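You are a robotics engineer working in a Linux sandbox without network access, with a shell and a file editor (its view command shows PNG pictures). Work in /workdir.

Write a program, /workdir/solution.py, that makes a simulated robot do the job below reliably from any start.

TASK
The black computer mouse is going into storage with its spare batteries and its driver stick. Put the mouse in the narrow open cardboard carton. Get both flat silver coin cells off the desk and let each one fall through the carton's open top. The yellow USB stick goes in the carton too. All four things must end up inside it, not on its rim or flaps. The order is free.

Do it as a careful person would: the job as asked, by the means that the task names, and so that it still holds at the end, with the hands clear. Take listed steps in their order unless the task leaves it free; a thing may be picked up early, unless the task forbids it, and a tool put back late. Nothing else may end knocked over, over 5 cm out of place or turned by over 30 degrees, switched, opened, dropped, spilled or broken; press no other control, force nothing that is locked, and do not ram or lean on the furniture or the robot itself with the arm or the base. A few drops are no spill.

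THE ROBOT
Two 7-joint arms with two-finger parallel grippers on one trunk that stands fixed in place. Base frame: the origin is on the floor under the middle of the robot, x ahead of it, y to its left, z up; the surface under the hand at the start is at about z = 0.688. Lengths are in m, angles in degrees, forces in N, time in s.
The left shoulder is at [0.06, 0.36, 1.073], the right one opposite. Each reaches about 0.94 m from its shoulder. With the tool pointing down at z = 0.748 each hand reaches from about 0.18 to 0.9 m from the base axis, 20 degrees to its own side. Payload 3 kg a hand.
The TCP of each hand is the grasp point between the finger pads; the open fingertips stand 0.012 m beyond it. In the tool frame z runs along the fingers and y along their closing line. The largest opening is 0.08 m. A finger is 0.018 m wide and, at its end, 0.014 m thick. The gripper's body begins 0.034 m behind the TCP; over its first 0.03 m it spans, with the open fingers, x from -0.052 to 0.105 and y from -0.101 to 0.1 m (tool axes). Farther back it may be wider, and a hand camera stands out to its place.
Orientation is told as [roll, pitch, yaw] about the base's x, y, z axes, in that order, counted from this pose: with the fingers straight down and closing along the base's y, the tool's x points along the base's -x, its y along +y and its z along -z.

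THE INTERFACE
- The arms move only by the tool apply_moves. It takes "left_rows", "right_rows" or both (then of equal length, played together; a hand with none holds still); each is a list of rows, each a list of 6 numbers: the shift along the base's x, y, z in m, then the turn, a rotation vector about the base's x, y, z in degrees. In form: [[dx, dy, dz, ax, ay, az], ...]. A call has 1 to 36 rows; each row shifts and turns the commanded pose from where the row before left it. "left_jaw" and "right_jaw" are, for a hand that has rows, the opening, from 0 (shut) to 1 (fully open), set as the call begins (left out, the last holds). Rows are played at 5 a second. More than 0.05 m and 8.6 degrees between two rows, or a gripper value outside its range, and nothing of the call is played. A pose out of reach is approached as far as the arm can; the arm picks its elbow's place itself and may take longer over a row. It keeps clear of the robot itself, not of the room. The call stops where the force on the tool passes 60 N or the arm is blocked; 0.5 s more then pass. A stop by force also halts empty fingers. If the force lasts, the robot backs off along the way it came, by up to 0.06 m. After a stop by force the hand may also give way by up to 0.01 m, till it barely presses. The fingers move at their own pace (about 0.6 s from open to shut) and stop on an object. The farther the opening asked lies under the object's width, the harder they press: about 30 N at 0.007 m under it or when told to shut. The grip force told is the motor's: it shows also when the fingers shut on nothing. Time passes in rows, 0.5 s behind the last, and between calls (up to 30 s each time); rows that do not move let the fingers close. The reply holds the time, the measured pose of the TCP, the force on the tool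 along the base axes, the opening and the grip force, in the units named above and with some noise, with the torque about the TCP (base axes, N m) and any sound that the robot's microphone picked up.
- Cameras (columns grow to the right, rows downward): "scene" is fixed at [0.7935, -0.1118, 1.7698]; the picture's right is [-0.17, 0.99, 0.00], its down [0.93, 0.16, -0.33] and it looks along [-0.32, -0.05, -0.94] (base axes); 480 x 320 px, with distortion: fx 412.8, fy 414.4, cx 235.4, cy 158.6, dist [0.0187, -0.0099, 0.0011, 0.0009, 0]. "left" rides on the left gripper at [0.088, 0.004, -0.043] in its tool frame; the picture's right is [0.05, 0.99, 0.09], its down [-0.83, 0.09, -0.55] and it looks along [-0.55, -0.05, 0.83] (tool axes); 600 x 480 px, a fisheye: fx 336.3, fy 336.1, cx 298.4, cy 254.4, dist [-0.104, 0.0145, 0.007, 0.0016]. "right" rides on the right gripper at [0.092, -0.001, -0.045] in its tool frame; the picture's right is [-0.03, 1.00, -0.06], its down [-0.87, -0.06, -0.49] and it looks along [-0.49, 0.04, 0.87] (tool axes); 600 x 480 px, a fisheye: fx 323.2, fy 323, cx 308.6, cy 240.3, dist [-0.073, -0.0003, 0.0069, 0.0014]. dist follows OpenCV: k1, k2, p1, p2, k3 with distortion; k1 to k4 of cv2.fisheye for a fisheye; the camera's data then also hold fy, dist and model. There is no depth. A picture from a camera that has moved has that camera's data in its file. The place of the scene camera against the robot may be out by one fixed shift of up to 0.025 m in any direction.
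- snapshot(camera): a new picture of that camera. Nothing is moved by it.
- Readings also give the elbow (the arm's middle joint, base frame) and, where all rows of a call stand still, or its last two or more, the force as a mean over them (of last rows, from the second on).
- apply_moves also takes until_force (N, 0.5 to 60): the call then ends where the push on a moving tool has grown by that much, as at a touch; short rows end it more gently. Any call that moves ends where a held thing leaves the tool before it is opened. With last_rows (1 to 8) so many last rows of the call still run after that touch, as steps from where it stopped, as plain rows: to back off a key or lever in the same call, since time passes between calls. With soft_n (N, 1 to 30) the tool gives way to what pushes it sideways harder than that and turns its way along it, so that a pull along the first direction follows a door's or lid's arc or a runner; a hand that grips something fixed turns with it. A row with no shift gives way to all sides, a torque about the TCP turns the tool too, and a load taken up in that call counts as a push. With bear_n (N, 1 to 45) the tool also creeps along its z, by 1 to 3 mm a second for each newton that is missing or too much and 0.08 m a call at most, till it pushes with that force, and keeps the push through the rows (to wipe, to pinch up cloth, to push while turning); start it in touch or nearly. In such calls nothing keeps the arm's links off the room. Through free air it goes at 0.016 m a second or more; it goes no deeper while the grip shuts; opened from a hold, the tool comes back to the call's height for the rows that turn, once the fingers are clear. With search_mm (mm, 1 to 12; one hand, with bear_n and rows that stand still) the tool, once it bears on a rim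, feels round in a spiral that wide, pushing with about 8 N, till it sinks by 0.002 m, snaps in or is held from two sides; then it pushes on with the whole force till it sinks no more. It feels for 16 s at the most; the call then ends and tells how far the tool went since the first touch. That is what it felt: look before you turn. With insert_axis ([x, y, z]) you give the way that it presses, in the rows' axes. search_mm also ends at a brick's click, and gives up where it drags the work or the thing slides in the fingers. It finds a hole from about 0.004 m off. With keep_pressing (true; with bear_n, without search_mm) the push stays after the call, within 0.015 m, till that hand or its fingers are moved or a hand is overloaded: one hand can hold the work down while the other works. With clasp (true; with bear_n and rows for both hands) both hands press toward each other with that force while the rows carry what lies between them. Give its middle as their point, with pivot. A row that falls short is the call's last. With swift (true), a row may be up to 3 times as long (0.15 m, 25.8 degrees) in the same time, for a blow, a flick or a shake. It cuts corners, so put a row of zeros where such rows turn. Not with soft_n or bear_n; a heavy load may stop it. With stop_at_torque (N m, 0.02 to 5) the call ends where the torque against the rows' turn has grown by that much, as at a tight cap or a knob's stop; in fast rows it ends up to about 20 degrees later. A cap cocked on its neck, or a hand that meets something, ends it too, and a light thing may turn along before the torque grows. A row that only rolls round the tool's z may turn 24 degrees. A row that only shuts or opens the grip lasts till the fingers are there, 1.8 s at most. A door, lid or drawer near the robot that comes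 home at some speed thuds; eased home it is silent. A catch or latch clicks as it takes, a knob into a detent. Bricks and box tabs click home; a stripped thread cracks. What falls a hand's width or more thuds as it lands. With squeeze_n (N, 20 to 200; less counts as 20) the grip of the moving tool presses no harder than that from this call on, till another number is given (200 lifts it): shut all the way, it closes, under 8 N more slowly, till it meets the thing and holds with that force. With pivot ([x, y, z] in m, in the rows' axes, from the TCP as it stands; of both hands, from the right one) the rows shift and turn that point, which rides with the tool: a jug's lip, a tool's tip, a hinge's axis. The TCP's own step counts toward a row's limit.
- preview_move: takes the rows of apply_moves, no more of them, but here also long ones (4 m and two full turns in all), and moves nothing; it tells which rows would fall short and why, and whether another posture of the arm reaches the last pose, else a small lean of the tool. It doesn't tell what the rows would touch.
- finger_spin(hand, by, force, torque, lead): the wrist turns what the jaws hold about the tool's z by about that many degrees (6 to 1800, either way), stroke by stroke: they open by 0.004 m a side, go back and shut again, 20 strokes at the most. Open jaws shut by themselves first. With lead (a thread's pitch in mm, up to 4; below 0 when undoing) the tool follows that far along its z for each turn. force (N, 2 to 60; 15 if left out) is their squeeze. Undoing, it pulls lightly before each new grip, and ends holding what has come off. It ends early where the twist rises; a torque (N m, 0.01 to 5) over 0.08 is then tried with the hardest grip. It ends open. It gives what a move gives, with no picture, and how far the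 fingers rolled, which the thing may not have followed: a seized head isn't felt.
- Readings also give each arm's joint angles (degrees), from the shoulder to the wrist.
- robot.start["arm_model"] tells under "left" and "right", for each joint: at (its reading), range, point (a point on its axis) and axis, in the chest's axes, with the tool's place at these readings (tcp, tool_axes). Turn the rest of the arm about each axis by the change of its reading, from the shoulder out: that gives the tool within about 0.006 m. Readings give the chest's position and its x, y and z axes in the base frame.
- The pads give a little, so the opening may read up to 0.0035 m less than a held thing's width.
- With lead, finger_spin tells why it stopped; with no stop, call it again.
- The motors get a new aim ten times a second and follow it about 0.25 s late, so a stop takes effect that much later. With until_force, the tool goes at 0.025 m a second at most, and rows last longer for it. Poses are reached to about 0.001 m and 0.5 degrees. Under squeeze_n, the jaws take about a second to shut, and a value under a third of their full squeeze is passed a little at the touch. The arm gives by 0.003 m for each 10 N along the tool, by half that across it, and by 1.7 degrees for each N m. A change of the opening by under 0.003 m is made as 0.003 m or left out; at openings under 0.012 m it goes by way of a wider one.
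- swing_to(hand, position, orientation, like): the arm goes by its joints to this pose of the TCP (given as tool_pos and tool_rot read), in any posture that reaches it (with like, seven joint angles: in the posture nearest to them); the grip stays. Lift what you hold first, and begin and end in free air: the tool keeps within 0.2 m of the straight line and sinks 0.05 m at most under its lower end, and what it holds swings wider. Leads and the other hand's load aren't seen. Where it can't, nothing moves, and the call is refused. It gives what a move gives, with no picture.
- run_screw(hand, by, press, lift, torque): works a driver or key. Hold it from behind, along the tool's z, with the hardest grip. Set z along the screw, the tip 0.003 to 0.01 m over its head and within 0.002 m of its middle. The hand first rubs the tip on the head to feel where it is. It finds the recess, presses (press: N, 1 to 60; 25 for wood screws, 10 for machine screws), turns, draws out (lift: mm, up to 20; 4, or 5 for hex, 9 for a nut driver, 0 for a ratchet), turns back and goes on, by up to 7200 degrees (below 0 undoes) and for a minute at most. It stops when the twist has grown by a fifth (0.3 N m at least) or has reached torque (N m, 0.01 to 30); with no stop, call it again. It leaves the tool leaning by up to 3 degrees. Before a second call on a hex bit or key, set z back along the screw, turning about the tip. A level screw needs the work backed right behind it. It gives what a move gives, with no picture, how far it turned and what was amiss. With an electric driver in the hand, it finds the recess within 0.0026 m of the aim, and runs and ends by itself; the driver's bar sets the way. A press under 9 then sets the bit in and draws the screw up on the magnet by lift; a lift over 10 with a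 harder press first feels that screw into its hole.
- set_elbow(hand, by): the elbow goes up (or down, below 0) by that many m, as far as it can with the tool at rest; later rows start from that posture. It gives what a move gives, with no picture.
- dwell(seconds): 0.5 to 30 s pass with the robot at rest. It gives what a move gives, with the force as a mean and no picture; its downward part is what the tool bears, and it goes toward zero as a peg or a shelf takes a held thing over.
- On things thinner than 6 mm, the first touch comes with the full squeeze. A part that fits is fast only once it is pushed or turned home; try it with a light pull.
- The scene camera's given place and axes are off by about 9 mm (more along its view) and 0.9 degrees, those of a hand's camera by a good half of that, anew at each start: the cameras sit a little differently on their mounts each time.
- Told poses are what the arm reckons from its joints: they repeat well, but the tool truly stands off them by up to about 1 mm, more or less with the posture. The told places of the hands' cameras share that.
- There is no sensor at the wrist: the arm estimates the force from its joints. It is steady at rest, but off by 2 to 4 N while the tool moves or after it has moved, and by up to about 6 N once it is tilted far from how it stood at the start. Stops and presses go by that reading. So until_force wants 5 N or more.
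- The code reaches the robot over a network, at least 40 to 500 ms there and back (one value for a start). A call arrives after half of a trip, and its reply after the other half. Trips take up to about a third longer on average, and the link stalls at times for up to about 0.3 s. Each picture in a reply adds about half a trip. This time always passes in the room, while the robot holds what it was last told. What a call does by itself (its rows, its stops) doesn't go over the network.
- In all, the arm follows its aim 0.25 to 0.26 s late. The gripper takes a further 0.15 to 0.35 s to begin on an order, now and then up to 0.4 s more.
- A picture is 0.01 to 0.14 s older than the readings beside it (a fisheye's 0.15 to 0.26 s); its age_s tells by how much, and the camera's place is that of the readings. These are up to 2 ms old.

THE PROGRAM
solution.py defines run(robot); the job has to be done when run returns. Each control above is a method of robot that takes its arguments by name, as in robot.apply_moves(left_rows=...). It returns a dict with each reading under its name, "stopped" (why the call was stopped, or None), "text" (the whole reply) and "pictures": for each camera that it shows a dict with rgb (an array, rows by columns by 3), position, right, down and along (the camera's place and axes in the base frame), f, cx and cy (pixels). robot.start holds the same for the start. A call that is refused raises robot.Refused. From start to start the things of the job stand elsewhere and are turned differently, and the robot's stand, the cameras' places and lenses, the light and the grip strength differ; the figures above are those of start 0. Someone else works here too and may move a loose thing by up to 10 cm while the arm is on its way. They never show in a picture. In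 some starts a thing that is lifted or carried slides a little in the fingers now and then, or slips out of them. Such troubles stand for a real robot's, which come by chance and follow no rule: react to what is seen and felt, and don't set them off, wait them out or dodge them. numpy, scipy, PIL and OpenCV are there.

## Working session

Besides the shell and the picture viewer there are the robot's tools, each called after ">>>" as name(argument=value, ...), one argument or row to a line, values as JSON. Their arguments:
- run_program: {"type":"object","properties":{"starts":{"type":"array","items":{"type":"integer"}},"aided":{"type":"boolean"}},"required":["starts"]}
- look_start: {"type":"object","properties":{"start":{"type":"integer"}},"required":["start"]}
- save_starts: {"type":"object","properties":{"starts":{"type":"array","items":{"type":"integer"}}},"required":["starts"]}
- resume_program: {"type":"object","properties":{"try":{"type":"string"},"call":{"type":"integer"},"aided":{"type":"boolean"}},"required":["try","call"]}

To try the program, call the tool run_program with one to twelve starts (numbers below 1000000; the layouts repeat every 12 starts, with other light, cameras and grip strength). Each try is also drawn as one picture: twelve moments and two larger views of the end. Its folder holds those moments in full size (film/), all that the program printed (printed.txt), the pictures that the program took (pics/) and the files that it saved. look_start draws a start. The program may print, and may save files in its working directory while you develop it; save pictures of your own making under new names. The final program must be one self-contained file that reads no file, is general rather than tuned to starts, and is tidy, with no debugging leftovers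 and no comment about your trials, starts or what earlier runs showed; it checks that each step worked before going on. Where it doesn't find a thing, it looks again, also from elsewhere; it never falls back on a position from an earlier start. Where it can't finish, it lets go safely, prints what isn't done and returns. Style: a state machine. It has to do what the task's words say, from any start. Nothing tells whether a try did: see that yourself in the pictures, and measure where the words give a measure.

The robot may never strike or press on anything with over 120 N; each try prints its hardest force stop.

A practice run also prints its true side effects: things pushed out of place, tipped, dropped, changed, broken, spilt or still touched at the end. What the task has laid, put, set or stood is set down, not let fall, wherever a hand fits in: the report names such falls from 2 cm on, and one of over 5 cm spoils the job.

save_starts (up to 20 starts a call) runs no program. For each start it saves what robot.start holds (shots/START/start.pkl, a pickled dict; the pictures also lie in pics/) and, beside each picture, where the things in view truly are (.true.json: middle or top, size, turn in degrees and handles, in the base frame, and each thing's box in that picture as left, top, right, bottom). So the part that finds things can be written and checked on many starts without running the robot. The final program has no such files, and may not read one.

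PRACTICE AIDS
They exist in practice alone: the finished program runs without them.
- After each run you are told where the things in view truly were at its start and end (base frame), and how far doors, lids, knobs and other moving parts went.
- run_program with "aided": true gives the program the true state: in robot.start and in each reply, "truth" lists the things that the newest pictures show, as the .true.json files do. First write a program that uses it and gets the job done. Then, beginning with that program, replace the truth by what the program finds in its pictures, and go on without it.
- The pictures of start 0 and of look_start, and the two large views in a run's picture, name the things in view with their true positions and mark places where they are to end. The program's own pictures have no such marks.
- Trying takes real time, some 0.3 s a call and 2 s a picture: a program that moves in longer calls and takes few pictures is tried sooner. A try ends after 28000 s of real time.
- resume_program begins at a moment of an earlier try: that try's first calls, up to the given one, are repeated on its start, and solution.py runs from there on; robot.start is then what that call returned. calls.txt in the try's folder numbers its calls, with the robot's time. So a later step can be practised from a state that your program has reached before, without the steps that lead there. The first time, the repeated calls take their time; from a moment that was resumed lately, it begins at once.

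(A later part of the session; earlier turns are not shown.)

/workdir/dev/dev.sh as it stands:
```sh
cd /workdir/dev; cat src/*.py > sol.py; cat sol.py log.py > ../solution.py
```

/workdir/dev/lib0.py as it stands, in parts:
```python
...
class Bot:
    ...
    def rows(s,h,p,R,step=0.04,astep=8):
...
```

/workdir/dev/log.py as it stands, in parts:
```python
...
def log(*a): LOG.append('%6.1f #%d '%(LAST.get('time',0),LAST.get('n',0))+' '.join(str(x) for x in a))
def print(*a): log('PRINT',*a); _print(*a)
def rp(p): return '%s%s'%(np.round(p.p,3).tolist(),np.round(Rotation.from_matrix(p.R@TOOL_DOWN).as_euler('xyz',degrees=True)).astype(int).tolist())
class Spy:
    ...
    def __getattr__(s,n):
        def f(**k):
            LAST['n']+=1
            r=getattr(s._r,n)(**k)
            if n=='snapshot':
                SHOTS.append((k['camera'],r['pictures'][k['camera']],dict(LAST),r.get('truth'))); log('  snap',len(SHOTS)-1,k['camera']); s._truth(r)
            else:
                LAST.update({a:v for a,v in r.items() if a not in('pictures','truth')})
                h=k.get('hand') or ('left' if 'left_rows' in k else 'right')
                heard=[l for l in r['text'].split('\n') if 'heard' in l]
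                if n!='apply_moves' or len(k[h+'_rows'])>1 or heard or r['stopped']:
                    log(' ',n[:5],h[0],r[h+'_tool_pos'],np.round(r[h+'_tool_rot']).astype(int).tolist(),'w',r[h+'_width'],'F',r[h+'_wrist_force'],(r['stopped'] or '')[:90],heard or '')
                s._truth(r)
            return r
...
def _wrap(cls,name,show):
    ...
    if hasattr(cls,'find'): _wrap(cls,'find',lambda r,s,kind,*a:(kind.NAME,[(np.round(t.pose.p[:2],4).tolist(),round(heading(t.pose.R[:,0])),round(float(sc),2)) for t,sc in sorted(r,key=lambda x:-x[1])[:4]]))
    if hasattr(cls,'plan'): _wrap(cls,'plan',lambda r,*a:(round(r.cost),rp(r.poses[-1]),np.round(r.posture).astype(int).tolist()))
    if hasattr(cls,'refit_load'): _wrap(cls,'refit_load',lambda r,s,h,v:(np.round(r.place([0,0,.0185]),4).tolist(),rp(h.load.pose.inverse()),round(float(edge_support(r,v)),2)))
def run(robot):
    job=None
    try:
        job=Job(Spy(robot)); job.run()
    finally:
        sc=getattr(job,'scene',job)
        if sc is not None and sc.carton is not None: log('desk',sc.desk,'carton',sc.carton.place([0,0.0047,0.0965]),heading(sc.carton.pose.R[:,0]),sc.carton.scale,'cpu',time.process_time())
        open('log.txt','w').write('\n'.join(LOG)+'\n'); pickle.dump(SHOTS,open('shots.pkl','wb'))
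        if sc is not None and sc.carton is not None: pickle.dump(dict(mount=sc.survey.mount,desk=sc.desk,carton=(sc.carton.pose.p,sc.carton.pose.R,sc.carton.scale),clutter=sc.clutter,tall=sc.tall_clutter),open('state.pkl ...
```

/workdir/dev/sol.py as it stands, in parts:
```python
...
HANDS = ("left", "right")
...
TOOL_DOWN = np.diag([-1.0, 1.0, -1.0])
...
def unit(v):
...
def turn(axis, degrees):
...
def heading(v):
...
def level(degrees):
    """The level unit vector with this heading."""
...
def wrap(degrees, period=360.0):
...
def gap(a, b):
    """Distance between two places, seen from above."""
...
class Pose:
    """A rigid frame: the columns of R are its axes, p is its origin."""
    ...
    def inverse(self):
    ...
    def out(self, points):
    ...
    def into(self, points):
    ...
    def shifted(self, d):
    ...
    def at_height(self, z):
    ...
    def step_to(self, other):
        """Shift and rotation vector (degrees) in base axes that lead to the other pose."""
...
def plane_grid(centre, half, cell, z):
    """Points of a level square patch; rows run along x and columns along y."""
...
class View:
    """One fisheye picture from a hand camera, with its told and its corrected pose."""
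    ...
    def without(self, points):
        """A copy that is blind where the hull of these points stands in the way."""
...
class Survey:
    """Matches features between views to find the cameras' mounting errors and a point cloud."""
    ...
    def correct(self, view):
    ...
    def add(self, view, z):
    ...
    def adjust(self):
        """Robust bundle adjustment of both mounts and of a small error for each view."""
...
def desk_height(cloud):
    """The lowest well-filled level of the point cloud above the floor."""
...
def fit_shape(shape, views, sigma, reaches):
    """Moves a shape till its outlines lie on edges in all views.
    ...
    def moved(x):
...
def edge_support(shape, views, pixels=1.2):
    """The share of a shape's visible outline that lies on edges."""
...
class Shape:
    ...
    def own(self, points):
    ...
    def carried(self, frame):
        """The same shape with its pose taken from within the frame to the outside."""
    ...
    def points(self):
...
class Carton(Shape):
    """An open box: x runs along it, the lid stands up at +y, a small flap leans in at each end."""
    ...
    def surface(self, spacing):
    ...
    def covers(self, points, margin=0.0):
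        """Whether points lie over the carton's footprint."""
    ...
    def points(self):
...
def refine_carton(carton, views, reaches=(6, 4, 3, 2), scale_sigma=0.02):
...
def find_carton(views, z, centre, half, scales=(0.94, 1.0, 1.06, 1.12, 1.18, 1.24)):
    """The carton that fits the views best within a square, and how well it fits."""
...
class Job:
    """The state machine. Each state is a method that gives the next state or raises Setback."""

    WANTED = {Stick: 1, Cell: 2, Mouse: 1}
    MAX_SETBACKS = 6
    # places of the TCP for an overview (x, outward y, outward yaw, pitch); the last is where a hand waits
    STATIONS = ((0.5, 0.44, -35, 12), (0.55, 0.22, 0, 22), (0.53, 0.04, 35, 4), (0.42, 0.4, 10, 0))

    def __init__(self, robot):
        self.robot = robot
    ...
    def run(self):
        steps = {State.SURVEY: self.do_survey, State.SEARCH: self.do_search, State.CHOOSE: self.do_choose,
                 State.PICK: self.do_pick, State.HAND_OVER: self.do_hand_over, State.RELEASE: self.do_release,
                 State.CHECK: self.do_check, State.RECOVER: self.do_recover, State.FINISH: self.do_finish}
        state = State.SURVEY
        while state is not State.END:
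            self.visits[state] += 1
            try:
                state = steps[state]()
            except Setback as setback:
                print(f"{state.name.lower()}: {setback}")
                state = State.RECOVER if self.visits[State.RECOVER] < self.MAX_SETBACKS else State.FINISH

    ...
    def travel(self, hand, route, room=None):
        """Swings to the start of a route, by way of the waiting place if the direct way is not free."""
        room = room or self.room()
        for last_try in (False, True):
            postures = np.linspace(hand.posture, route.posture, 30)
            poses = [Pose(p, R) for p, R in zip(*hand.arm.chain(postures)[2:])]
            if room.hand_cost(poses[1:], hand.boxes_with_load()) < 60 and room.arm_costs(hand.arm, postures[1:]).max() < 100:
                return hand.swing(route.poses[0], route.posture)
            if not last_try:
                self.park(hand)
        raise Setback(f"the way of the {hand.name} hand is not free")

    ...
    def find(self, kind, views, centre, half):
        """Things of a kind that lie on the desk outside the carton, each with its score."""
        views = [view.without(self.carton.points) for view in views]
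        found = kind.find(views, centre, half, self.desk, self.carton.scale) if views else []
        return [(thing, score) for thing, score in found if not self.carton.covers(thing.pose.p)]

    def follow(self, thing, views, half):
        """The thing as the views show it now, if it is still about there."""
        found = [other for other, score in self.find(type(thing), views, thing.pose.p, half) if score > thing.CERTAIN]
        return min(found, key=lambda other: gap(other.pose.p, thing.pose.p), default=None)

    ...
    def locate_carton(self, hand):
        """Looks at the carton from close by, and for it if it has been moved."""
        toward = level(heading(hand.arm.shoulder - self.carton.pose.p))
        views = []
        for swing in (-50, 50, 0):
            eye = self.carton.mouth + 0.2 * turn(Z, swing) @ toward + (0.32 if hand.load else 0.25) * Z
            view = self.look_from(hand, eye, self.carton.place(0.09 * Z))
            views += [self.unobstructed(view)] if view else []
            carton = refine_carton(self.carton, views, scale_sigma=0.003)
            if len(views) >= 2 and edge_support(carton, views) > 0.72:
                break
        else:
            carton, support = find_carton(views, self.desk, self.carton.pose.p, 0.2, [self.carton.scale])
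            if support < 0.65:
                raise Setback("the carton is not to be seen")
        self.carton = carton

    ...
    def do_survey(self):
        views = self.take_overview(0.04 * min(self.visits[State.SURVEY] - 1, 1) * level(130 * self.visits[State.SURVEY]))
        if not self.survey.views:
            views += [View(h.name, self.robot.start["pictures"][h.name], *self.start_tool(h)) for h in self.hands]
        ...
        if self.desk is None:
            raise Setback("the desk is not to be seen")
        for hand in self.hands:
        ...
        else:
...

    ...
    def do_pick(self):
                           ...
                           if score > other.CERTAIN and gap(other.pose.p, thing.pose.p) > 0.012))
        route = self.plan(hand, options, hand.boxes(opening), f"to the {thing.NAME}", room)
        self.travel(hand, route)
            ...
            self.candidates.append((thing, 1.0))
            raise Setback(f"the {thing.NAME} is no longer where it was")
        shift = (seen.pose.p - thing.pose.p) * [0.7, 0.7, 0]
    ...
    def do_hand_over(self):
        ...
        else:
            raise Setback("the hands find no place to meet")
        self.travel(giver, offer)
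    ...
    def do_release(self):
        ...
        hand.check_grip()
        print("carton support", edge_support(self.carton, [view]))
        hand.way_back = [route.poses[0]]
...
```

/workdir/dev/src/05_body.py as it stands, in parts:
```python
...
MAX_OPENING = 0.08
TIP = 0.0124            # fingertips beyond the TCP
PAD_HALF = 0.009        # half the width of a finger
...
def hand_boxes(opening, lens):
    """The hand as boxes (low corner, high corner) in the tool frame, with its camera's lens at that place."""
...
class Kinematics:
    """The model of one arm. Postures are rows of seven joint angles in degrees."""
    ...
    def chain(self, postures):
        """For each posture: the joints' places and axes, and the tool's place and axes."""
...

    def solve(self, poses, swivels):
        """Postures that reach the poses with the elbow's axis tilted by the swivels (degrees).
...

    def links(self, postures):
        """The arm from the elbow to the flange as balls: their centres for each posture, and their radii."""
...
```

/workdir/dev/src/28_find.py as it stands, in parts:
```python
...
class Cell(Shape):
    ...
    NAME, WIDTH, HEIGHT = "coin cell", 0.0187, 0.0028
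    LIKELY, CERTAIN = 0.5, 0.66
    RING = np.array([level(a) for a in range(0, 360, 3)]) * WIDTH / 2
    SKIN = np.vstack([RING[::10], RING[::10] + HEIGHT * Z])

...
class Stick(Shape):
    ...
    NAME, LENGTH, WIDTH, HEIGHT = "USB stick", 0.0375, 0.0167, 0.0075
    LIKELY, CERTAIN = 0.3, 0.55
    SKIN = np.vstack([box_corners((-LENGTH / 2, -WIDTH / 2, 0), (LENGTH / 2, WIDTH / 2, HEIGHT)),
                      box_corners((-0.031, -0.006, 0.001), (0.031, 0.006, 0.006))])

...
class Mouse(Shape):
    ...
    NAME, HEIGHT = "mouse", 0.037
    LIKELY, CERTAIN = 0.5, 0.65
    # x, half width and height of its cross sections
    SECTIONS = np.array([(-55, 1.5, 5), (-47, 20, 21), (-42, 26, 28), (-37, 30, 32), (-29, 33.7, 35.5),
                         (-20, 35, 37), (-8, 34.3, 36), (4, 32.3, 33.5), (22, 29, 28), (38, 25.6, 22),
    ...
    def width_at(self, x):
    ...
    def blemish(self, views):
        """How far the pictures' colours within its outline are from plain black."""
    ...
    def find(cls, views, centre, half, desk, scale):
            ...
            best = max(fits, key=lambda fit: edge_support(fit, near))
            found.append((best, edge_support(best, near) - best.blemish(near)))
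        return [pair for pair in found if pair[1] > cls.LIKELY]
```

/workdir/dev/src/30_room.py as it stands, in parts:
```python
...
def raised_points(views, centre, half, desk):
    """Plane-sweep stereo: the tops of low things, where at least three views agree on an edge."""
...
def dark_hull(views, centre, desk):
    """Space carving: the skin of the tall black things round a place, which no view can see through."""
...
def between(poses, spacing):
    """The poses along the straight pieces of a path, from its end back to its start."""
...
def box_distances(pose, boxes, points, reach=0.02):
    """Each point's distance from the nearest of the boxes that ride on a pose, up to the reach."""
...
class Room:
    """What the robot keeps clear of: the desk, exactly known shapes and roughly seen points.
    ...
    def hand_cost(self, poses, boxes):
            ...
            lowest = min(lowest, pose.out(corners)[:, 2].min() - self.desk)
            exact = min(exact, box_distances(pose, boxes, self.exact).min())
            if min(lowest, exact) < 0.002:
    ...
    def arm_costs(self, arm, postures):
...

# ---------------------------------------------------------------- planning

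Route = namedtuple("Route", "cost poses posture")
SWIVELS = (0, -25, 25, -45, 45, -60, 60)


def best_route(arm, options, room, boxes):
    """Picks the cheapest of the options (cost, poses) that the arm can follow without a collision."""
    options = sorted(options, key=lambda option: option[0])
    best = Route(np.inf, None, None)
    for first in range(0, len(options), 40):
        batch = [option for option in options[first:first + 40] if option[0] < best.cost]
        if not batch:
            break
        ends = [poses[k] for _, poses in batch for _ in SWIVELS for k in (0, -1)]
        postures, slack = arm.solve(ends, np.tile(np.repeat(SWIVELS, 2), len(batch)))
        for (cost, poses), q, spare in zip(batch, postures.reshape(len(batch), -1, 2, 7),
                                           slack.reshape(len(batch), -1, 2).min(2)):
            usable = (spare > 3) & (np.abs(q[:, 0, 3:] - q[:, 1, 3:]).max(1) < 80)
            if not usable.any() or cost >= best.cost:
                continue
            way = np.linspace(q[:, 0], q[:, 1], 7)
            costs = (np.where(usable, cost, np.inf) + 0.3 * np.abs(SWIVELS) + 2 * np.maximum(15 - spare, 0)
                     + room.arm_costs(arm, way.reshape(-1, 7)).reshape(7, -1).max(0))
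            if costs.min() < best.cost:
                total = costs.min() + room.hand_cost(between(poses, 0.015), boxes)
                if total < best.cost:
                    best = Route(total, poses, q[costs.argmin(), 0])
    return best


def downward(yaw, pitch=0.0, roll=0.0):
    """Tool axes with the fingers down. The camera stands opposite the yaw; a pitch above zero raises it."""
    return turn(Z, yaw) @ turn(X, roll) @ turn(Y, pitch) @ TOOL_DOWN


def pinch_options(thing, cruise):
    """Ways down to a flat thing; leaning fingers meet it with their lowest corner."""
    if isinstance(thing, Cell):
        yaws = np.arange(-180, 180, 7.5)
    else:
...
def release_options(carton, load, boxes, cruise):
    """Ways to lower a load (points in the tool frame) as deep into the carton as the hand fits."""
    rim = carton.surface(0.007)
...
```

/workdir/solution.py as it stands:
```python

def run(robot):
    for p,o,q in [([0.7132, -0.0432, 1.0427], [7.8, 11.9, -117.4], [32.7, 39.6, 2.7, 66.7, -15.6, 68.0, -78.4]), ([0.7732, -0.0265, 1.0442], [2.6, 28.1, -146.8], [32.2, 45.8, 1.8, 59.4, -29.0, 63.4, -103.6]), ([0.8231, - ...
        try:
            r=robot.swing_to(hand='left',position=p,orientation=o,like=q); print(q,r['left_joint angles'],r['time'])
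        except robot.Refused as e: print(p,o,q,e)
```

View /workdir/dev/a.png

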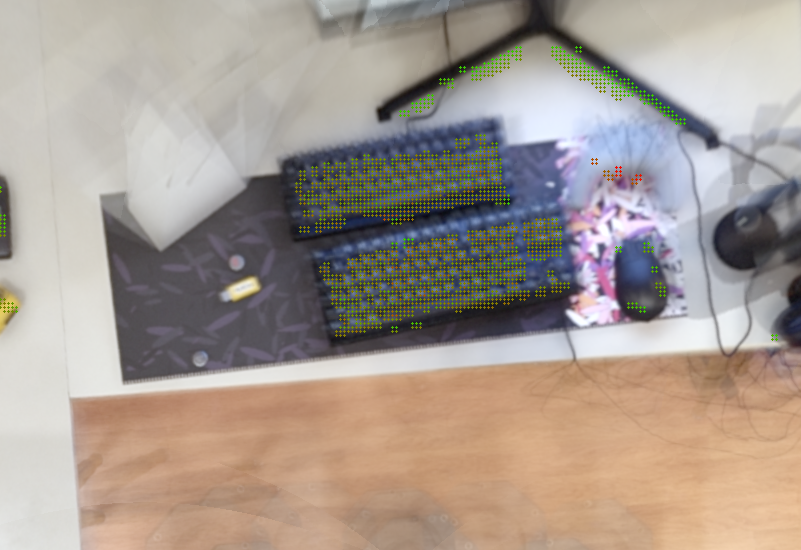

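```bash
cd /workdir && cp -r dev/src dev/src_v1 && python - <<'E'
import re
def sub(path, old, new, cnt=1):
    s=open(path).read(); assert s.count(old)>=1,(path,old); open(path,'w').write(s.replace(old,new) if cnt==0 else s.replace(old,new,cnt))
B='dev/src/05_body.py'
sub(B,'''    def solve(self, poses, swivels):''','''    def poses(self, postures):
        return [Pose(p, R) for p, R in zip(*self.chain(postures)[2:])]

    def solve(self, poses, swivels):''')
sub(B,'''    def links(self, postures):''','''    def ways(self, start, end):
        """Chains of postures from one to another: with the tool on a line, twisting either way, and by joints."""
        _, axes, p, R = self.chain(np.array([start, end]))
        swivels = np.degrees(np.arcsin(axes[:, 3, 2]))
        hinge = np.cross(*R[:, :, 2])
        tilt = np.degrees(np.arctan2(np.linalg.norm(hinge), np.dot(*R[:, :, 2])))
        least = heading(R[1, :, 0] @ turn(hinge, tilt) @ R[0])
        for twist in (least, least - np.copysign(360, least)):
            count = 2 + int(max(np.linalg.norm(p[1] - p[0]) / 0.3, tilt / 45, abs(twist) / 60, np.ptp(swivels) / 30))
            poses = [Pose(p[0] + share * (p[1] - p[0]), turn(hinge, share * tilt) @ R[0] @ turn(Z, share * twist))
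                     for share in np.linspace(0, 1, count)]
            postures, spare = self.solve(poses, np.linspace(*swivels, count))
            postures[[0, -1]] = start, end
            if spare[1:-1].min(initial=1) > 0 and np.abs(np.diff(postures[:, 3:], axis=0)).max() < 100:
                yield postures
        yield np.linspace(start, end, 2 + int(np.abs(end - start).max() / 60))

    def links(self, postures):''')

F='dev/src/28_find.py'
sub(F,'''    LIKELY, CERTAIN = 0.5, 0.66
''','''    LIKELY, CERTAIN = 0.5, 0.66
    GRIP_RANGE = (0.0145, 0.021)
''')
sub(F,'''    LIKELY, CERTAIN = 0.3, 0.55
''','''    LIKELY, CERTAIN = 0.3, 0.55
    GRIP_RANGE = (0.004, 0.056)
''')
sub(F,'''    LIKELY, CERTAIN = 0.5, 0.65
''','''    LIKELY, CERTAIN = 0.5, 0.65
    GRIP_RANGE = (0.048, 0.07)
''')
sub(F,'edge_support(best, near) - best.blemish(near)','edge_support(best, near) - 0.5 * best.blemish(near)')

R='dev/src/30_room.py'
s=open(R).read()
s=s[:s.index('# ---------------------------------------------------------------- planning')]
s=s.replace('box_distances(pose, boxes, self.exact).min())','box_distances(pose, boxes, self.exact).min(initial=1))')
s+='''# ---------------------------------------------------------------- planning

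Route = namedtuple("Route", "cost poses opening posture", defaults=(None, None, None))
SWIVELS = (0, -25, 25, -45, 45, -60, 60)


def best_route(arm, options, room, boxes):
    """The cheapest of the routes that the arm can follow without a collision, with its first posture.

    boxes gives the hand's shape for an opening."""
    options = sorted(options, key=lambda option: option.cost)
    best = Route(np.inf)
    for first in range(0, len(options), 40):
        batch = [option for option in options[first:first + 40] if option.cost < best.cost]
        if not batch:
            break
        ends = [option.poses[k] for option in batch for _ in SWIVELS for k in (0, -1)]
        postures, slack = arm.solve(ends, np.tile(np.repeat(SWIVELS, 2), len(batch)))
        for option, q, spare in zip(batch, postures.reshape(len(batch), -1, 2, 7),
                                    slack.reshape(len(batch), -1, 2).min(2)):
            usable = (spare > 3) & (np.abs(q[:, 0, 3:] - q[:, 1, 3:]).max(1) < 80)
            if not usable.any() or option.cost >= best.cost:
                continue
            way = np.linspace(q[:, 0], q[:, 1], 7)
            costs = (np.where(usable, option.cost, np.inf) + 0.3 * np.abs(SWIVELS) + 2 * np.maximum(15 - spare, 0)
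                     + room.arm_costs(arm, way.reshape(-1, 7)).reshape(7, -1).max(0))
            if costs.min() < best.cost:
                total = costs.min() + room.hand_cost(between(option.poses, 0.015), boxes(option.opening))
                if total < best.cost:
                    best = option._replace(cost=total, posture=q[costs.argmin(), 0])
    return best


def downward(yaw, pitch=0.0, roll=0.0):
    """Tool axes with the fingers down. The camera stands opposite the yaw; a pitch above zero raises it."""
    return turn(Z, yaw) @ turn(X, roll) @ turn(Y, pitch) @ TOOL_DOWN


def pinch_options(thing, cruise):
    """Routes down to a flat thing; leaning fingers meet it with their lowest corner."""
    narrow = thing.WIDTH * thing.scale + 0.014
    if isinstance(thing, Cell):
        grips = [(yaw, 0, narrow) for yaw in np.arange(-180, 180, 7.5)]
    else:
        along = heading(thing.pose.R[:, 0])
        grips = [(along + yaw, roll, narrow) for yaw in (0, 180) for roll in (0, 5, -5)]
        grips += [(along + yaw, 0, MAX_OPENING) for yaw in (90, -90)]
    for (yaw, roll, opening), pitch in itertools.product(grips, (0, 8, -8, 15, -15, 22, -21, -25, -28, -31, 30, -34, 38)):
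        R = downward(yaw, pitch, roll)
        corner = np.array([-np.clip(pitch / 20, -1, 1) * (PAD_HALF - 0.002), 0, TIP])
        drop = np.abs(R[2]) @ [PAD_HALF, opening / 2 + 0.008, TIP]
        goal = Pose(thing.pose.p - R @ corner, R).at_height(thing.pose.p[2] + drop)
        near, middle = goal @ Pose(-0.03 * Z), goal @ Pose(-0.09 * Z)
        cost = abs(pitch) + 4 * abs(roll) + 0.03 * abs(wrap(yaw)) + 1000 * (opening - narrow)
        yield Route(cost, [middle.at_height(cruise), middle, near, goal], opening)


def waist_options(mouse, cruise):
    """Routes down to a grip across the mouse's waist, where it is narrow enough for the jaws."""
    waist = next((x for x in np.arange(0.006, 0.03, 0.002) if mouse.width_at(x) < MAX_OPENING - 0.007), 0.03)
    inward = unit([-0.2, -np.sign(mouse.pose.p[1]), 0])
    for yaw, pitch, roll, aside in itertools.product((0, 180), (0, 8, -8, 16), (0, 3, -3), (0, 0.06)):
        goal = mouse.pose @ Pose([waist * mouse.scale, 0, 0.016], downward(yaw, pitch, roll))
        near, middle = goal.shifted(0.04 * Z), goal.shifted(0.1 * Z + aside * inward)
        cost = abs(pitch) + 5 * abs(roll) + 50 * aside + yaw
        yield Route(cost, [middle.at_height(cruise), middle, near, goal], MAX_OPENING)


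def lowest_clear_height(pose, boxes, points, margin):
    """The lowest TCP height to which the hand can sink straight down without nearing the points."""
    local, up = pose.into(points)[:, None], np.where(np.abs(pose.R[2]) < 1e-6, 1e-6, pose.R[2])
    a, b = (local - boxes[:, 0] + margin) / up, (local - boxes[:, 1] - margin) / up
    first, last = np.minimum(a, b).max(2), np.maximum(a, b).min(2)
    return pose.p[2] + last[first < last].max(initial=-np.inf)


def release_options(carton, hand):
    """Routes that lower the hand's load as deep into the carton as the hand fits."""
    opening = min(hand.width + 0.009, MAX_OPENING)
    load, boxes, rim = hand.load.points, hand.boxes(opening), carton.surface(0.007)
    rim = rim[carton.own(rim)[:, 2] > Carton.RIM - 0.001]
    half_mouth = np.array([Carton.FLAP[0], Carton.TUCK[1]]) * carton.scale - 0.001
    for yaw, forward, along in itertools.product(range(0, 360, 15), range(-10, 51, 10), range(-48, 49, 8)):
        R = turn(Y, along) @ turn(X, forward) @ downward(yaw)
        spread = load @ R.T
        low, high = spread.min(0), spread.max(0)
        play = half_mouth - (high - low)[:2] / 2
        if play.min() < 0.002:
            continue
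        off_lid = np.clip(play[1] - 0.016, 0, 0.008)
        goal = carton.pose @ Pose(-(low + high) / 2 - off_lid * Y, R)
        goal = goal.at_height(max(lowest_clear_height(goal, boxes, rim, 0.006), carton.pose.p[2] + 0.015 - low[2]))
        fall = goal.p[2] + (low[2] + high[2]) / 2 - carton.pose.p[2]
        cost = 1000 * fall + 200 * max(1 - play.min() / 0.016, 0) ** 2 + 0.5 * np.hypot(forward, along)
        yield Route(cost, [goal.at_height(max(carton.top + 0.025 - low[2], goal.p[2] + 0.03)), goal], opening)


def set_down_options(hand, desk, cruise):
    """Routes that put the hand's load on the desk, as near as can be to where it was picked up."""
    opening, load = min(hand.width + 0.009, MAX_OPENING), hand.load.points
    for place in plane_grid(hand.origin, 0.08, 0.04, desk).reshape(-1, 3):
        for yaw, pitch in itertools.product(range(-90, 91, 45), range(-30, 46, 15)):
            heights = load @ downward(yaw, pitch)[2]
            goal = Pose(place - heights.min() * Z, downward(yaw, pitch))
            cost = 3000 * np.ptp(heights) + 300 * gap(place, hand.origin) + 0.1 * abs(yaw)
            yield Route(cost, [goal.at_height(cruise - heights.min()), goal], opening)


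'''
open(R,'w').write(s)
E
cat > dev/src/40_hand.py <<'E'
# ---------------------------------------------------------------- moving the hands

class Setback(Exception):
    """A step did not work out as planned."""


class Hand:
    """One arm with its gripper. Both hands share the dict of latest readings."""

    def __init__(self, name, robot, readings):
        self.name, self.robot, self.readings = name, robot, readings
        chest = Pose(readings["chest position"], np.transpose(readings["chest axes"]))
        self.arm = Kinematics(readings["arm_model"][name], chest)
        self.side = float(np.sign(self.arm.shoulder[1]))
        self.lens = self.pose.inverse() @ self.view(readings).pose
        self.load = None            # the held thing, placed in the tool frame
        self.origin = None          # the free place on the desk that it came from
        self.lost = None            # a thing that has slipped out, where it left the fingers
        self.way_back = []          # poses that lead back to free air, the nearest last

    def reading(self, key):
        return np.array(self.readings[f"{self.name}_{key}"], float)

    @property
    def pose(self):
        lean = Rotation.from_euler("xyz", self.reading("tool_rot"), degrees=True)
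        return Pose(self.reading("tool_pos"), lean.as_matrix() @ TOOL_DOWN)

    @property
    def width(self):
        return float(self.reading("width"))

    @property
    def posture(self):
        return self.reading("joint angles")

    def view(self, reply):
        return View(self.name, reply["pictures"][self.name], self.pose, self.width)

    def boxes(self, opening=None):
        """The bare hand at that opening; without one, the hand as it is now, with its load."""
        boxes = hand_boxes(self.width if opening is None else opening, self.lens.p)
        if opening is None and self.load:
            return np.vstack([boxes, [(self.load.points.min(0), self.load.points.max(0))]])
        return boxes

    def call(self, control, **arguments):
        """Runs one of the robot's controls and gives the reason why it stopped, if it did."""
        try:
            self.readings.update(getattr(self.robot, control)(**arguments))
        except self.robot.Refused as refusal:
            return f"refused: {refusal}"
        self.check_grip()
        return self.readings["stopped"]

    def check_grip(self):
        if not self.load:
            return
        gone = "left the tool" in (self.readings["stopped"] or "")
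        if gone or self.width < 0.6 * self.load.GRIP_RANGE[0] * self.load.scale:
            self.lost, self.load = self.load.carried(self.pose), None
            raise Setback(f"the {self.lost.NAME} slipped out of the fingers")

    def check_arrival(self, target, stopped, tolerance=0.004):
        step = self.pose.step_to(target)
        if np.linalg.norm(step[:3]) > tolerance or np.linalg.norm(step[3:]) > 750 * tolerance:
            raise Setback(f"the {self.name} hand fell short of its aim ({stopped or 'out of reach'})")

    def play(self, rows, opening=None, **options):
        if opening is not None:
            options[f"{self.name}_jaw"] = float(np.clip(opening / MAX_OPENING, 0, 1))
        for first in range(0, len(rows), 36):
            options[f"{self.name}_rows"] = np.asarray(rows[first:first + 36]).tolist()
            stopped = self.call("apply_moves", **options)
            if stopped:
                return stopped
        return None

    def move(self, target, speed=0.2, opening=None, **options):
        """Goes straight toward the target, starting and ending softly."""
        step = self.pose.step_to(target)
        size = max(np.linalg.norm(step[:3]) / (speed / 5), np.linalg.norm(step[3:]) / min(8, 3 + 30 * speed), 0.1)
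        count = int(np.ceil(size + 2 * min(1, size)))
        pace = np.minimum(np.minimum(np.arange(count) + 1, count - np.arange(count)), 3)
        return self.play(np.outer(np.r_[pace / pace.sum(), 0], step), opening, **options)

    def reach(self, target, speed, opening=None, **options):
        self.check_arrival(target, self.move(target, speed, opening, **options))

    def swing_along(self, postures, target):
        """Swings through a chain of postures to the target; a piece that is refused is done in rows."""
        for posture, pose in zip(postures[1:], self.arm.poses(postures)[1:-1] + [target]):
            lean = Rotation.from_matrix(pose.R @ TOOL_DOWN).as_euler("xyz", degrees=True)
            stopped = self.call("swing_to", hand=self.name, position=pose.p.tolist(), orientation=lean.tolist(),
                                like=posture.tolist())
            if stopped and stopped.startswith("refused"):
                stopped = self.move(pose)
            self.check_arrival(pose, stopped, 0.004 if pose is target else 0.03)

    def back_out(self):
        """Returns to free air along the way that it came."""
        while self.way_back:
            target = self.way_back[-1]
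            self.move(target, float(np.clip(np.linalg.norm(target.p - self.pose.p), 0.04, 0.15)))
            self.way_back.pop()

    def set_opening(self, opening, **options):
        self.play(np.zeros((6, 6)), opening, **options)

    def grip(self, thing, squeeze):
        """Shuts on a thing and checks the hold by the opening."""
        opening = self.width
        self.set_opening(0, squeeze_n=squeeze)
        if not thing.GRIP_RANGE[0] < self.width / thing.scale < thing.GRIP_RANGE[1]:
            self.set_opening(opening)
            raise Setback(f"the {self.name} hand missed the {thing.NAME}")
        self.load = thing.carried(self.pose.inverse())

    def let_go(self, opening):
        self.load = None
        self.set_opening(opening)


E
cat > dev/src/45_place.py <<'E'
# ---------------------------------------------------------------- the workplace

class Workplace:
    """What is known of the desk and of what stands on it, and the means to get about and to look there."""

    # places of the TCP for an overview (x, outward y, outward yaw, pitch); the last is where a hand waits
    STATIONS = ((0.5, 0.44, -35, 12), (0.55, 0.22, 0, 22), (0.53, 0.04, 35, 4), (0.42, 0.4, 10, 0))

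    def __init__(self, robot):
        self.robot = robot
        readings = dict(robot.start)
        self.hands = [Hand(name, robot, readings) for name in HANDS]
        self.overview_height = float(np.mean([hand.pose.p[2] for hand in self.hands]))
        self.desk = self.overview_height - 0.45         # a first guess, till it is measured
        self.carton = None
        self.clutter = self.tall_clutter = np.zeros((0, 3))
        self.survey = Survey()
        for hand in self.hands:
            self.survey.add(hand.view(robot.start), self.desk)

    # ---- getting about

    def other(self, hand):
        return self.hands[1 - self.hands.index(hand)]

    def hand_for(self, place):
        return min(self.hands, key=lambda hand: gap(hand.arm.shoulder, place + 0.15 * Y))

    @property
    def packing_hand(self):
        return self.hand_for(self.carton.pose.p)

    @property
    def cruise_height(self):
        return self.carton.top + 0.05

    def room(self, *things):
        exact = [self.carton.surface(0.004) if self.carton else np.zeros((0, 3))] + [thing.points for thing in things]
        return Room(self.desk, np.vstack(exact), np.vstack([self.clutter, self.tall_clutter]))

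    def plan(self, hand, options, where, *things):
        """The best of the routes, keeping clear of the room and of these things."""
        route = best_route(hand.arm, options, self.room(*things), hand.boxes)
        if route.poses is None:
            raise Setback(f"the {hand.name} hand finds no free way {where}")
        return route

    def best_way(self, hand, posture, *things):
        """The chain of postures to that one which keeps clearest of the room, and its cost."""
        room, rated = self.room(*things), []
        for way in hand.arm.ways(hand.posture, posture):
            fine = np.linspace(way[:-1], way[1:], 12)[1:].reshape(-1, 7)
            cost = room.hand_cost(hand.arm.poses(fine), hand.boxes()) + 0.6 * room.arm_costs(hand.arm, fine).max()
            rated.append((way, cost + 10 * len(rated)))
        return min(rated, key=lambda pair: pair[1])

    def go_to_station(self, hand, number, shift=(0, 0, 0)):
        x, y, yaw, pitch = self.STATIONS[number]
        pose = Pose([x, hand.side * y, self.overview_height], downward(hand.side * yaw, pitch)).shifted(shift)
        if np.linalg.norm(pose.p - hand.pose.p) > 0.005:
            hand.swing_along(self.best_way(hand, hand.arm.solve([pose], [0])[0][0])[0], pose)

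    def park(self, hand):
        self.go_to_station(hand, -1)

    def travel(self, hand, route, *things):
        """Goes to the start of a route, by way of the waiting place if the direct way is not free."""
        way, cost = self.best_way(hand, route.posture, *things)
        if cost > 70:
            self.park(hand)
            way, cost = self.best_way(hand, route.posture, *things)
        if cost > 100:
            raise Setback(f"the way of the {hand.name} hand is not free")
        hand.swing_along(way, route.poses[0])

    # ---- looking

    def look(self, hand):
        hand.call("dwell", seconds=0.5)
        return self.survey.correct(hand.view(self.robot.snapshot(camera=hand.name)))

    def look_round(self, hand, target, offsets):
        """Pictures of the target from these offsets, as far as the camera gets there or near."""
        views = []
        for eye in target + np.array(offsets):
            options = []
            for yaw, pitch, back in itertools.product(range(-180, 180, 30), (-25, -10, 5, 20), (0, 0.05, 0.1, 0.16)):
                R, place = downward(yaw, pitch), eye + back * unit(hand.arm.shoulder + 0.2 * Z - eye)
                askew = np.degrees(np.arccos(unit(target - place) @ R @ hand.lens.R @ unit([0, -0.15, 1])))
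                if askew < 28:
                    options.append(Route(askew + 0.15 * abs(yaw) + 1000 * back, [Pose(place - R @ hand.lens.p, R)]))
            route = best_route(hand.arm, options, self.room(), hand.boxes)
            if route.poses:
                self.travel(hand, route)
                views.append(self.past_loads(self.look(hand)))
        return views

    def past_loads(self, view):
        """The view without what the hands hold."""
        for hand in self.hands:
            if hand.load:
                view = view.without(hand.pose.out(hand.load.points))
        return view

    def take_overview(self, shift):
        views = []
        for hand in self.hands:
            self.park(hand)
        for hand, number in itertools.product(self.hands, range(len(self.STATIONS))):
            self.go_to_station(hand, number, shift)
            views.append(self.look(hand))
        return views

    def look_round_carton(self, first):
        ring = [0.17 * level(first + angle) + 0.42 * Z for angle in (0, 90, 180, 270)]
        self.park(self.other(self.packing_hand))
        return self.look_round(self.packing_hand, self.carton.pose.p, ring)

    # ---- making sense of the pictures

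    def measure(self, views):
        """Calibrates the cameras, then finds the desk, the carton and whatever else stands about."""
        for view in views:
            self.survey.add(view, self.desk)
        self.survey.adjust()
        views, cloud = self.survey.views, self.survey.cloud
        if desk_height(cloud) is None:
            raise Setback("the desk is not to be seen")
        self.desk = desk_height(cloud)
        for view in views:
            self.hands[HANDS.index(view.hand)].lens = view.tool.inverse() @ view.pose
        for side in (1, -1):
            centre = np.array([0.7, 0.25 * side, self.desk])
            carton, support = find_carton(sorted(views, key=lambda v: gap(v.pose.p, centre))[:5], self.desk, centre, 0.4)
            if support > 0.7:
                break
        else:
            raise Setback("the carton is not to be seen")
        clutter = np.vstack([cloud[(cloud[:, 2] > self.desk + 0.07) & (cloud[:, 0] > 0.7)]] + [
            raised_points([v for v in views if v.pose.p[1] * side > -0.1], [0.65, 0.39 * side], 0.4, self.desk)
            for side in (1, -1)])
        self.carton, self.clutter = carton, clutter[~carton.covers(clutter, 0.025)]

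    def find(self, kind, views, centre, half):
        """Things of a kind that lie on the desk outside the carton, each with its score."""
        views = [view.without(self.carton.points) for view in views]
        found = kind.find(views, centre, half, self.desk, self.carton.scale) if views else []
        return [(thing, score) for thing, score in found if not self.carton.covers(thing.pose.p)]

    def follow(self, thing, views, half, least):
        """The thing as the views show it now, if it is still about there."""
        found = [other for other, score in self.find(type(thing), views, thing.pose.p, half) if score > least]
        return min(found, key=lambda other: gap(other.pose.p, thing.pose.p), default=None)

    def map_round_mouse(self, mouse, views):
        """Adds the tall things near the mouse to the obstacles, and takes the mouse itself from them."""
        hull = dark_hull(views + [v for v in self.survey.views if v.hand == views[0].hand], mouse.pose.p, self.desk)
        self.tall_clutter = hull[np.linalg.norm(hull - mouse.pose.p, axis=1) > 0.11]

    def clear_place(self, mouse):
        self.clutter = self.clutter[(np.abs(mouse.own(self.clutter)[:, :2]) > (0.07, 0.048)).any(1)]

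    def check_carton(self, view):
        support = edge_support(self.carton, [self.past_loads(view)])
        log("   carton support", round(support, 2))
        if support < 0.3:
            raise Setback("the carton is no longer where it was")

    def locate_carton(self):
        """Looks at the carton from close by, and for it if it has been moved."""
        hand, views = self.packing_hand, []
        self.park(self.other(hand))
        toward = heading(hand.arm.shoulder - self.carton.pose.p)
        for swing in (-50, 50, 0):
            offset = 0.2 * level(toward + swing) + (0.37 if hand.load else 0.3) * Z
            views += self.look_round(hand, self.carton.place(0.09 * Z), [offset])
            carton = refine_carton(self.carton, views, scale_sigma=0.003)
            if len(views) >= 2 and edge_support(carton, views) > 0.72:
                break
        else:
            carton, support = find_carton(views, self.desk, self.carton.pose.p, 0.2, [self.carton.scale])
            if support < 0.65:
                raise Setback("the carton is not to be seen")
        log("   carton located", round(edge_support(carton, views), 2), self.carton.pose.step_to(carton.pose))
        self.carton = carton

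    def look_into_carton(self):
        self.park(self.other(self.packing_hand))
        above = (self.cruise_height + 0.07 - self.desk) * Z - 0.005 * self.carton.pose.R[:, 1]
        return self.look_round(self.packing_hand, self.carton.pose.p, [above])

    def refit_load(self, holder, *lookers):
        """Corrects the mouse's place in the fingers by what these hands see, and gives it as it is in the room."""
        views = [self.look(hand) for hand in lookers]
        holder.check_grip()
        mouse = fit_shape(holder.load.carried(holder.pose), views, [0.004, 0.001, 0.004, 0.02, 0.1, 0.02, 0.002],
                          (14, 9, 5, 3))
        holder.load = mouse.carried(holder.pose.inverse())
        log("   refit", mouse.place([0, 0, .0185]), rp(holder.load.pose.inverse()), round(edge_support(mouse, views), 2))
        return mouse


E
cat > dev/src/50_job.py <<'E'
# ---------------------------------------------------------------- the job

class State(Enum):
    SURVEY = auto()         # calibrate the cameras, find the desk and the carton
    SEARCH = auto()         # look anew for things that are missing
    CHOOSE = auto()         # decide what comes next
    INSPECT = auto()        # take a close look at it
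    PICK = auto()
    HAND_OVER = auto()      # regrip the mouse by its nose, so that it goes in tail first
    RELEASE = auto()
    VERIFY = auto()         # make sure that it has ended up inside
    RECOVER = auto()
    SET_DOWN = auto()       # put back what cannot be packed
    FINISH = auto()
    END = auto()


Lead = namedtuple("Lead", "thing promise")      # where a thing may lie; the promise is above zero if it surely does


class Job:
    """The state machine. Each state is a method that gives the next state or raises Setback."""

    WANTED = Counter({Stick: 1, Cell: 2, Mouse: 1})
    PATIENCE = 4            # setbacks with one thing before it is given up

    def __init__(self, robot):
        self.place = Workplace(robot)
        self.leads = []
        self.thing = self.hand = None
        self.handed_over = False
        self.packed = Counter()
        self.setbacks = Counter()
        self.visits = Counter()

    def run(self):
        state = State.SURVEY
        while state is not State.END:
            self.visits[state] += 1
            try:
                state = getattr(self, f"do_{state.name.lower()}")()
            except Setback as setback:
                print(f"{state.name.lower()}: {setback}")
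                state = self.after_setback(state)
        for kind, count in (self.WANTED - self.packed).items():
            print(f"Not done: {count} {kind.NAME} is not in the carton.")

    def after_setback(self, state):
        self.setbacks[type(self.thing)] += 1
        if state is State.FINISH or sum(self.setbacks.values()) > 6 * self.PATIENCE:
            return State.END
        if state is State.SURVEY:
            return State.SURVEY if self.visits[state] < 3 else State.FINISH
        return State.RECOVER

    def given_up(self, kind):
        return self.setbacks[kind] >= self.PATIENCE * self.WANTED[kind]

    def kinds_due(self):
        """What is to be packed next. The mouse goes in last, since it would hide the rest."""
        missing = [kind for kind in self.WANTED - self.packed if not self.given_up(kind)]
        return [kind for kind in missing if kind is not Mouse] or missing

    def collect_leads(self, views):
        self.leads = [Lead(thing, score - kind.CERTAIN) for kind in self.WANTED - self.packed
                      for thing, score in self.place.find(kind, views, *kind.SEARCH_AREA)]

    # ---- the states

    def do_survey(self):
        retries = self.visits[State.SURVEY] - 1
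        self.place.measure(self.place.take_overview(0.025 * retries * level(130 * retries)))
        self.collect_leads(self.place.survey.views)
        return State.CHOOSE

    def do_search(self):
        self.setbacks.update(2 * self.kinds_due())
        angle = 40 * self.visits[State.SEARCH]
        self.collect_leads(self.place.take_overview(0.03 * level(angle)) + self.place.look_round_carton(angle))
        return State.CHOOSE

    def do_choose(self):
        if not self.kinds_due():
            return State.FINISH
        leads = [lead for lead in self.leads if type(lead.thing) in self.kinds_due()]
        if not leads:
            return State.SEARCH
        lead = max(leads, key=lambda lead: lead.promise)
        self.leads.remove(lead)
        self.thing = lead.thing
        return State.INSPECT

    def do_inspect(self):
        place, guess = self.place, self.thing
        spot = guess.pose.at_height(place.desk).p
        if isinstance(guess, Mouse):
            self.hand = place.other(place.packing_hand)
            offsets = np.array([(-0.1, -0.14, 0.42), (0.04, 0.02, 0.48), (-0.08, 0.17, 0.5), (-0.24, 0.07, 0.48),
                                (-0.1, 0.03, 0.46)]) * [1, self.hand.side, 1]
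        else:
            self.hand = place.hand_for((spot + place.carton.pose.p) / 2)
            away = heading(spot - place.carton.pose.p)
            offsets = [0.09 * level(away + swing) + (place.cruise_height - place.desk + 0.07) * Z for swing in (-60, 60)]
        place.park(place.other(self.hand))
        views = place.look_round(self.hand, spot, offsets)
        seen = place.follow(guess, views, 0.2, guess.CERTAIN)
        if seen is None:
            return State.CHOOSE
        self.thing = seen
        self.leads = [lead for lead in self.leads if gap(lead.thing.pose.p, seen.pose.p) > 0.012]
        if isinstance(seen, Mouse):
            place.map_round_mouse(seen, views)
            place.clear_place(guess)
            place.clear_place(seen)
        return State.PICK

    def do_pick(self):
        place, hand, thing = self.place, self.hand, self.thing
        is_mouse = isinstance(thing, Mouse)
        options = waist_options(thing, place.desk + 0.4) if is_mouse else pinch_options(thing, place.cruise_height)
        route = place.plan(hand, options, f"to the {thing.NAME}", *(lead.thing for lead in self.leads if lead.promise >= 0))
        above, middle, near, goal = route.poses
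        place.travel(hand, route)
        hand.way_back = [above]
        hand.reach(middle, 0.12, route.opening)
        seen = self.sight(thing, 0.006)
        shift = (seen.pose.p - thing.pose.p) * [0.7, 0.7, 0]
        thing, near, goal = thing.carried(Pose(shift)), near.shifted(shift), goal.shifted(shift)
        hand.way_back += [middle, near]
        hand.reach(near, 0.06)
        self.sight(thing, 0.005)
        if is_mouse:
            hand.reach(goal, 0.02, until_force=6)
        else:
            hand.reach(goal.shifted(0.007 * Z), 0.02, until_force=6)
            hand.play(np.tile([0, 0, -0.001, 0, 0, 0], (14, 1)), until_force=5)
        hand.grip(thing, 30 if is_mouse else 20)
        hand.origin, self.handed_over = thing.pose.p, False
        hand.back_out()
        return State.HAND_OVER if is_mouse else State.RELEASE

    def sight(self, thing, tolerance):
        view = self.place.look(self.hand)
        if isinstance(thing, Mouse):
            seen = fit_shape(thing, [view], [0.004, 0.004, 0.0005, 0.002, 0.002, 0.05, 0.002], (14, 9, 5, 3))
            support = edge_support(seen, [view])
            log("   track", seen.pose.p, round(heading(seen.pose.R[:, 0]), 1), round(support, 2), round(seen.blemish([view]), 2))
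            seen = seen if support > 0.4 else None
        else:
            seen = self.place.follow(thing, [view], 0.05, thing.LIKELY)
        if seen is None or gap(seen.pose.p, thing.pose.p) > tolerance:
            raise Setback(f"the {thing.NAME} is no longer where it was")
        return seen

    def do_hand_over(self):
        place, giver = self.place, self.hand
        taker, scale = place.other(giver), giver.load.scale
        nose_grip = Pose([0.025 * scale + TIP, 0, 0.009 * scale], downward(180, -90))
        place.park(taker)
        for x, y, yaw in itertools.product((0.5, 0.44), (0.08, 0.0), (90, 110)):
            meeting = Pose([x, taker.side * y, place.cruise_height + 0.05], turn(Z, taker.side * yaw) @ turn(Y, -45))
            offer = best_route(giver.arm, [Route(0, [meeting @ giver.load.pose.inverse()])], place.room(), giver.boxes)
            fetch = best_route(taker.arm, [Route(0, [meeting @ nose_grip @ Pose(-0.11 * Z), meeting @ nose_grip], MAX_OPENING)],
                               place.room(), taker.boxes)
            if offer.cost + fetch.cost < 60:
                break
        else:
            raise Setback("the hands find no place to meet")
        taker.set_opening(MAX_OPENING)
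        place.travel(giver, offer)
        place.travel(taker, fetch, giver.load.carried(giver.pose))
        taker.way_back = [taker.pose]
        mouse = place.refit_load(giver, taker, giver)
        taker.reach(mouse.pose @ nose_grip @ Pose(-0.045 * Z), 0.06)
        mouse = place.refit_load(giver, taker, giver)
        taker.reach(mouse.pose @ nose_grip, 0.025, until_force=6)
        taker.grip(mouse, 30)
        taker.way_back, taker.origin = [], meeting.p
        self.hand, self.handed_over = taker, True
        giver.way_back = [giver.pose @ Pose(-0.15 * Z), giver.pose @ Pose(-0.06 * Z)]
        giver.let_go(MAX_OPENING)
        giver.back_out()
        place.refit_load(taker, taker, giver)
        return State.RELEASE

    def do_release(self):
        place, hand = self.place, self.hand
        place.park(place.other(hand))
        route = place.plan(hand, release_options(place.carton, hand), "into the carton")
        above, goal = route.poses
        place.travel(hand, route)
        place.check_carton(place.look(hand))
        hand.way_back = [above]
        hand.reach(goal, 0.025, until_force=6)
        log("   carton support low", edge_support(place.carton, [place.past_loads(place.look(hand))]))
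        hand.let_go(route.opening)
        self.packed[type(self.thing)] += 1
        self.thing = None
        hand.back_out()
        return State.VERIFY

    def do_verify(self):
        self.place.look_into_carton()
        return State.CHOOSE

    def do_recover(self):
        place = self.place
        for hand in place.hands:
            hand.back_out()
            hand.check_grip()
            self.thing, hand.lost = hand.lost or self.thing, None
        if self.hand and self.hand.load:
            if self.given_up(type(self.thing)):
                return State.SET_DOWN
            if isinstance(self.thing, Mouse) and not self.handed_over:
                return State.HAND_OVER
            place.locate_carton()
            return State.RELEASE
        if self.thing:
            self.leads.append(Lead(self.thing, 0.0))
            self.thing = None
        return State.CHOOSE

    def do_set_down(self):
        place, hand = self.place, self.hand
        place.park(place.other(hand))
        route = place.plan(hand, set_down_options(hand, place.desk, place.cruise_height), "down to the desk")
        above, goal = route.poses
        place.travel(hand, route)
        hand.way_back = [above]
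        hand.move(goal.shifted(-0.006 * Z), 0.02, until_force=5)
        self.thing = hand.load.carried(hand.pose)
        hand.let_go(route.opening)
        return State.RECOVER

    def do_finish(self):
        for hand in self.place.hands:
            self.place.park(hand)
        return State.END


def run(robot):
    Job(robot).run()
E
python - <<'E'
def sub(path, old, new):
    s=open(path).read(); assert s.count(old)>=1,(path,old); open(path,'w').write(s.replace(old,new,1))
F='/workdir/dev/src/28_find.py'
sub(F,"    GRIP_RANGE = (0.0145, 0.021)\n","    GRIP_RANGE = (0.0145, 0.021)\n    SEARCH_AREA = ([0.6, 0.1], 0.5)\n")
sub(F,"    GRIP_RANGE = (0.004, 0.056)\n","    GRIP_RANGE = (0.004, 0.056)\n    SEARCH_AREA = ([0.6, 0.1], 0.5)\n")
sub(F,"    GRIP_RANGE = (0.048, 0.07)\n","    GRIP_RANGE = (0.048, 0.07)\n    SEARCH_AREA = ([0.6, -0.2], 0.65)\n")
L='/workdir/dev/log.py'
sub(L,"            r=getattr(s._r,n)(**k)\n","            try: r=getattr(s._r,n)(**k)\n            except s.Refused as e:\n                LAST['n']-=1; log('  REFUSED',n,str(e)[:50],np.round(k.get('like',0)),LAST.get(k.get('hand','left')+'_joint angles')); raise\n")
sub(L,"if n!='apply_moves' or len(k[h+'_rows'])>1 or heard or r['stopped']:","if n!='dwell' or heard or r['stopped']:")
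sub(L,"    if hasattr(cls,'refit_load'): _wrap(cls,'refit_load',lambda r,s,h,v:(np.round(r.place([0,0,.0185]),4).tolist(),rp(h.load.pose.inverse()),round(float(edge_support(r,v)),2)))\n","")
sub(L,"sc=getattr(job,'scene',job)","sc=getattr(job,'place',job)")
sub(L,"np.round(r.posture).astype(int).tolist()))","r.opening and round(r.opening,3),np.round(r.posture).astype(int).tolist()))")
E
sh dev/dev.sh; python -m pyflakes solution.py 2>/dev/null | head; python -c "import ast;ast.parse(open('/workdir/solution.py').read())"; grep -h "left the" runs/008_start8/log.txt | cut -c1-250
```

```text
 202.4 #98   apply l [0.7001, 0.0263, 0.8473] [0, 0, 0] w 0.0153 F [-2.1, -1.8, -1.4] stopped in row 5 (left hand): the held thing left the tool; the commanded pose is now the  
```

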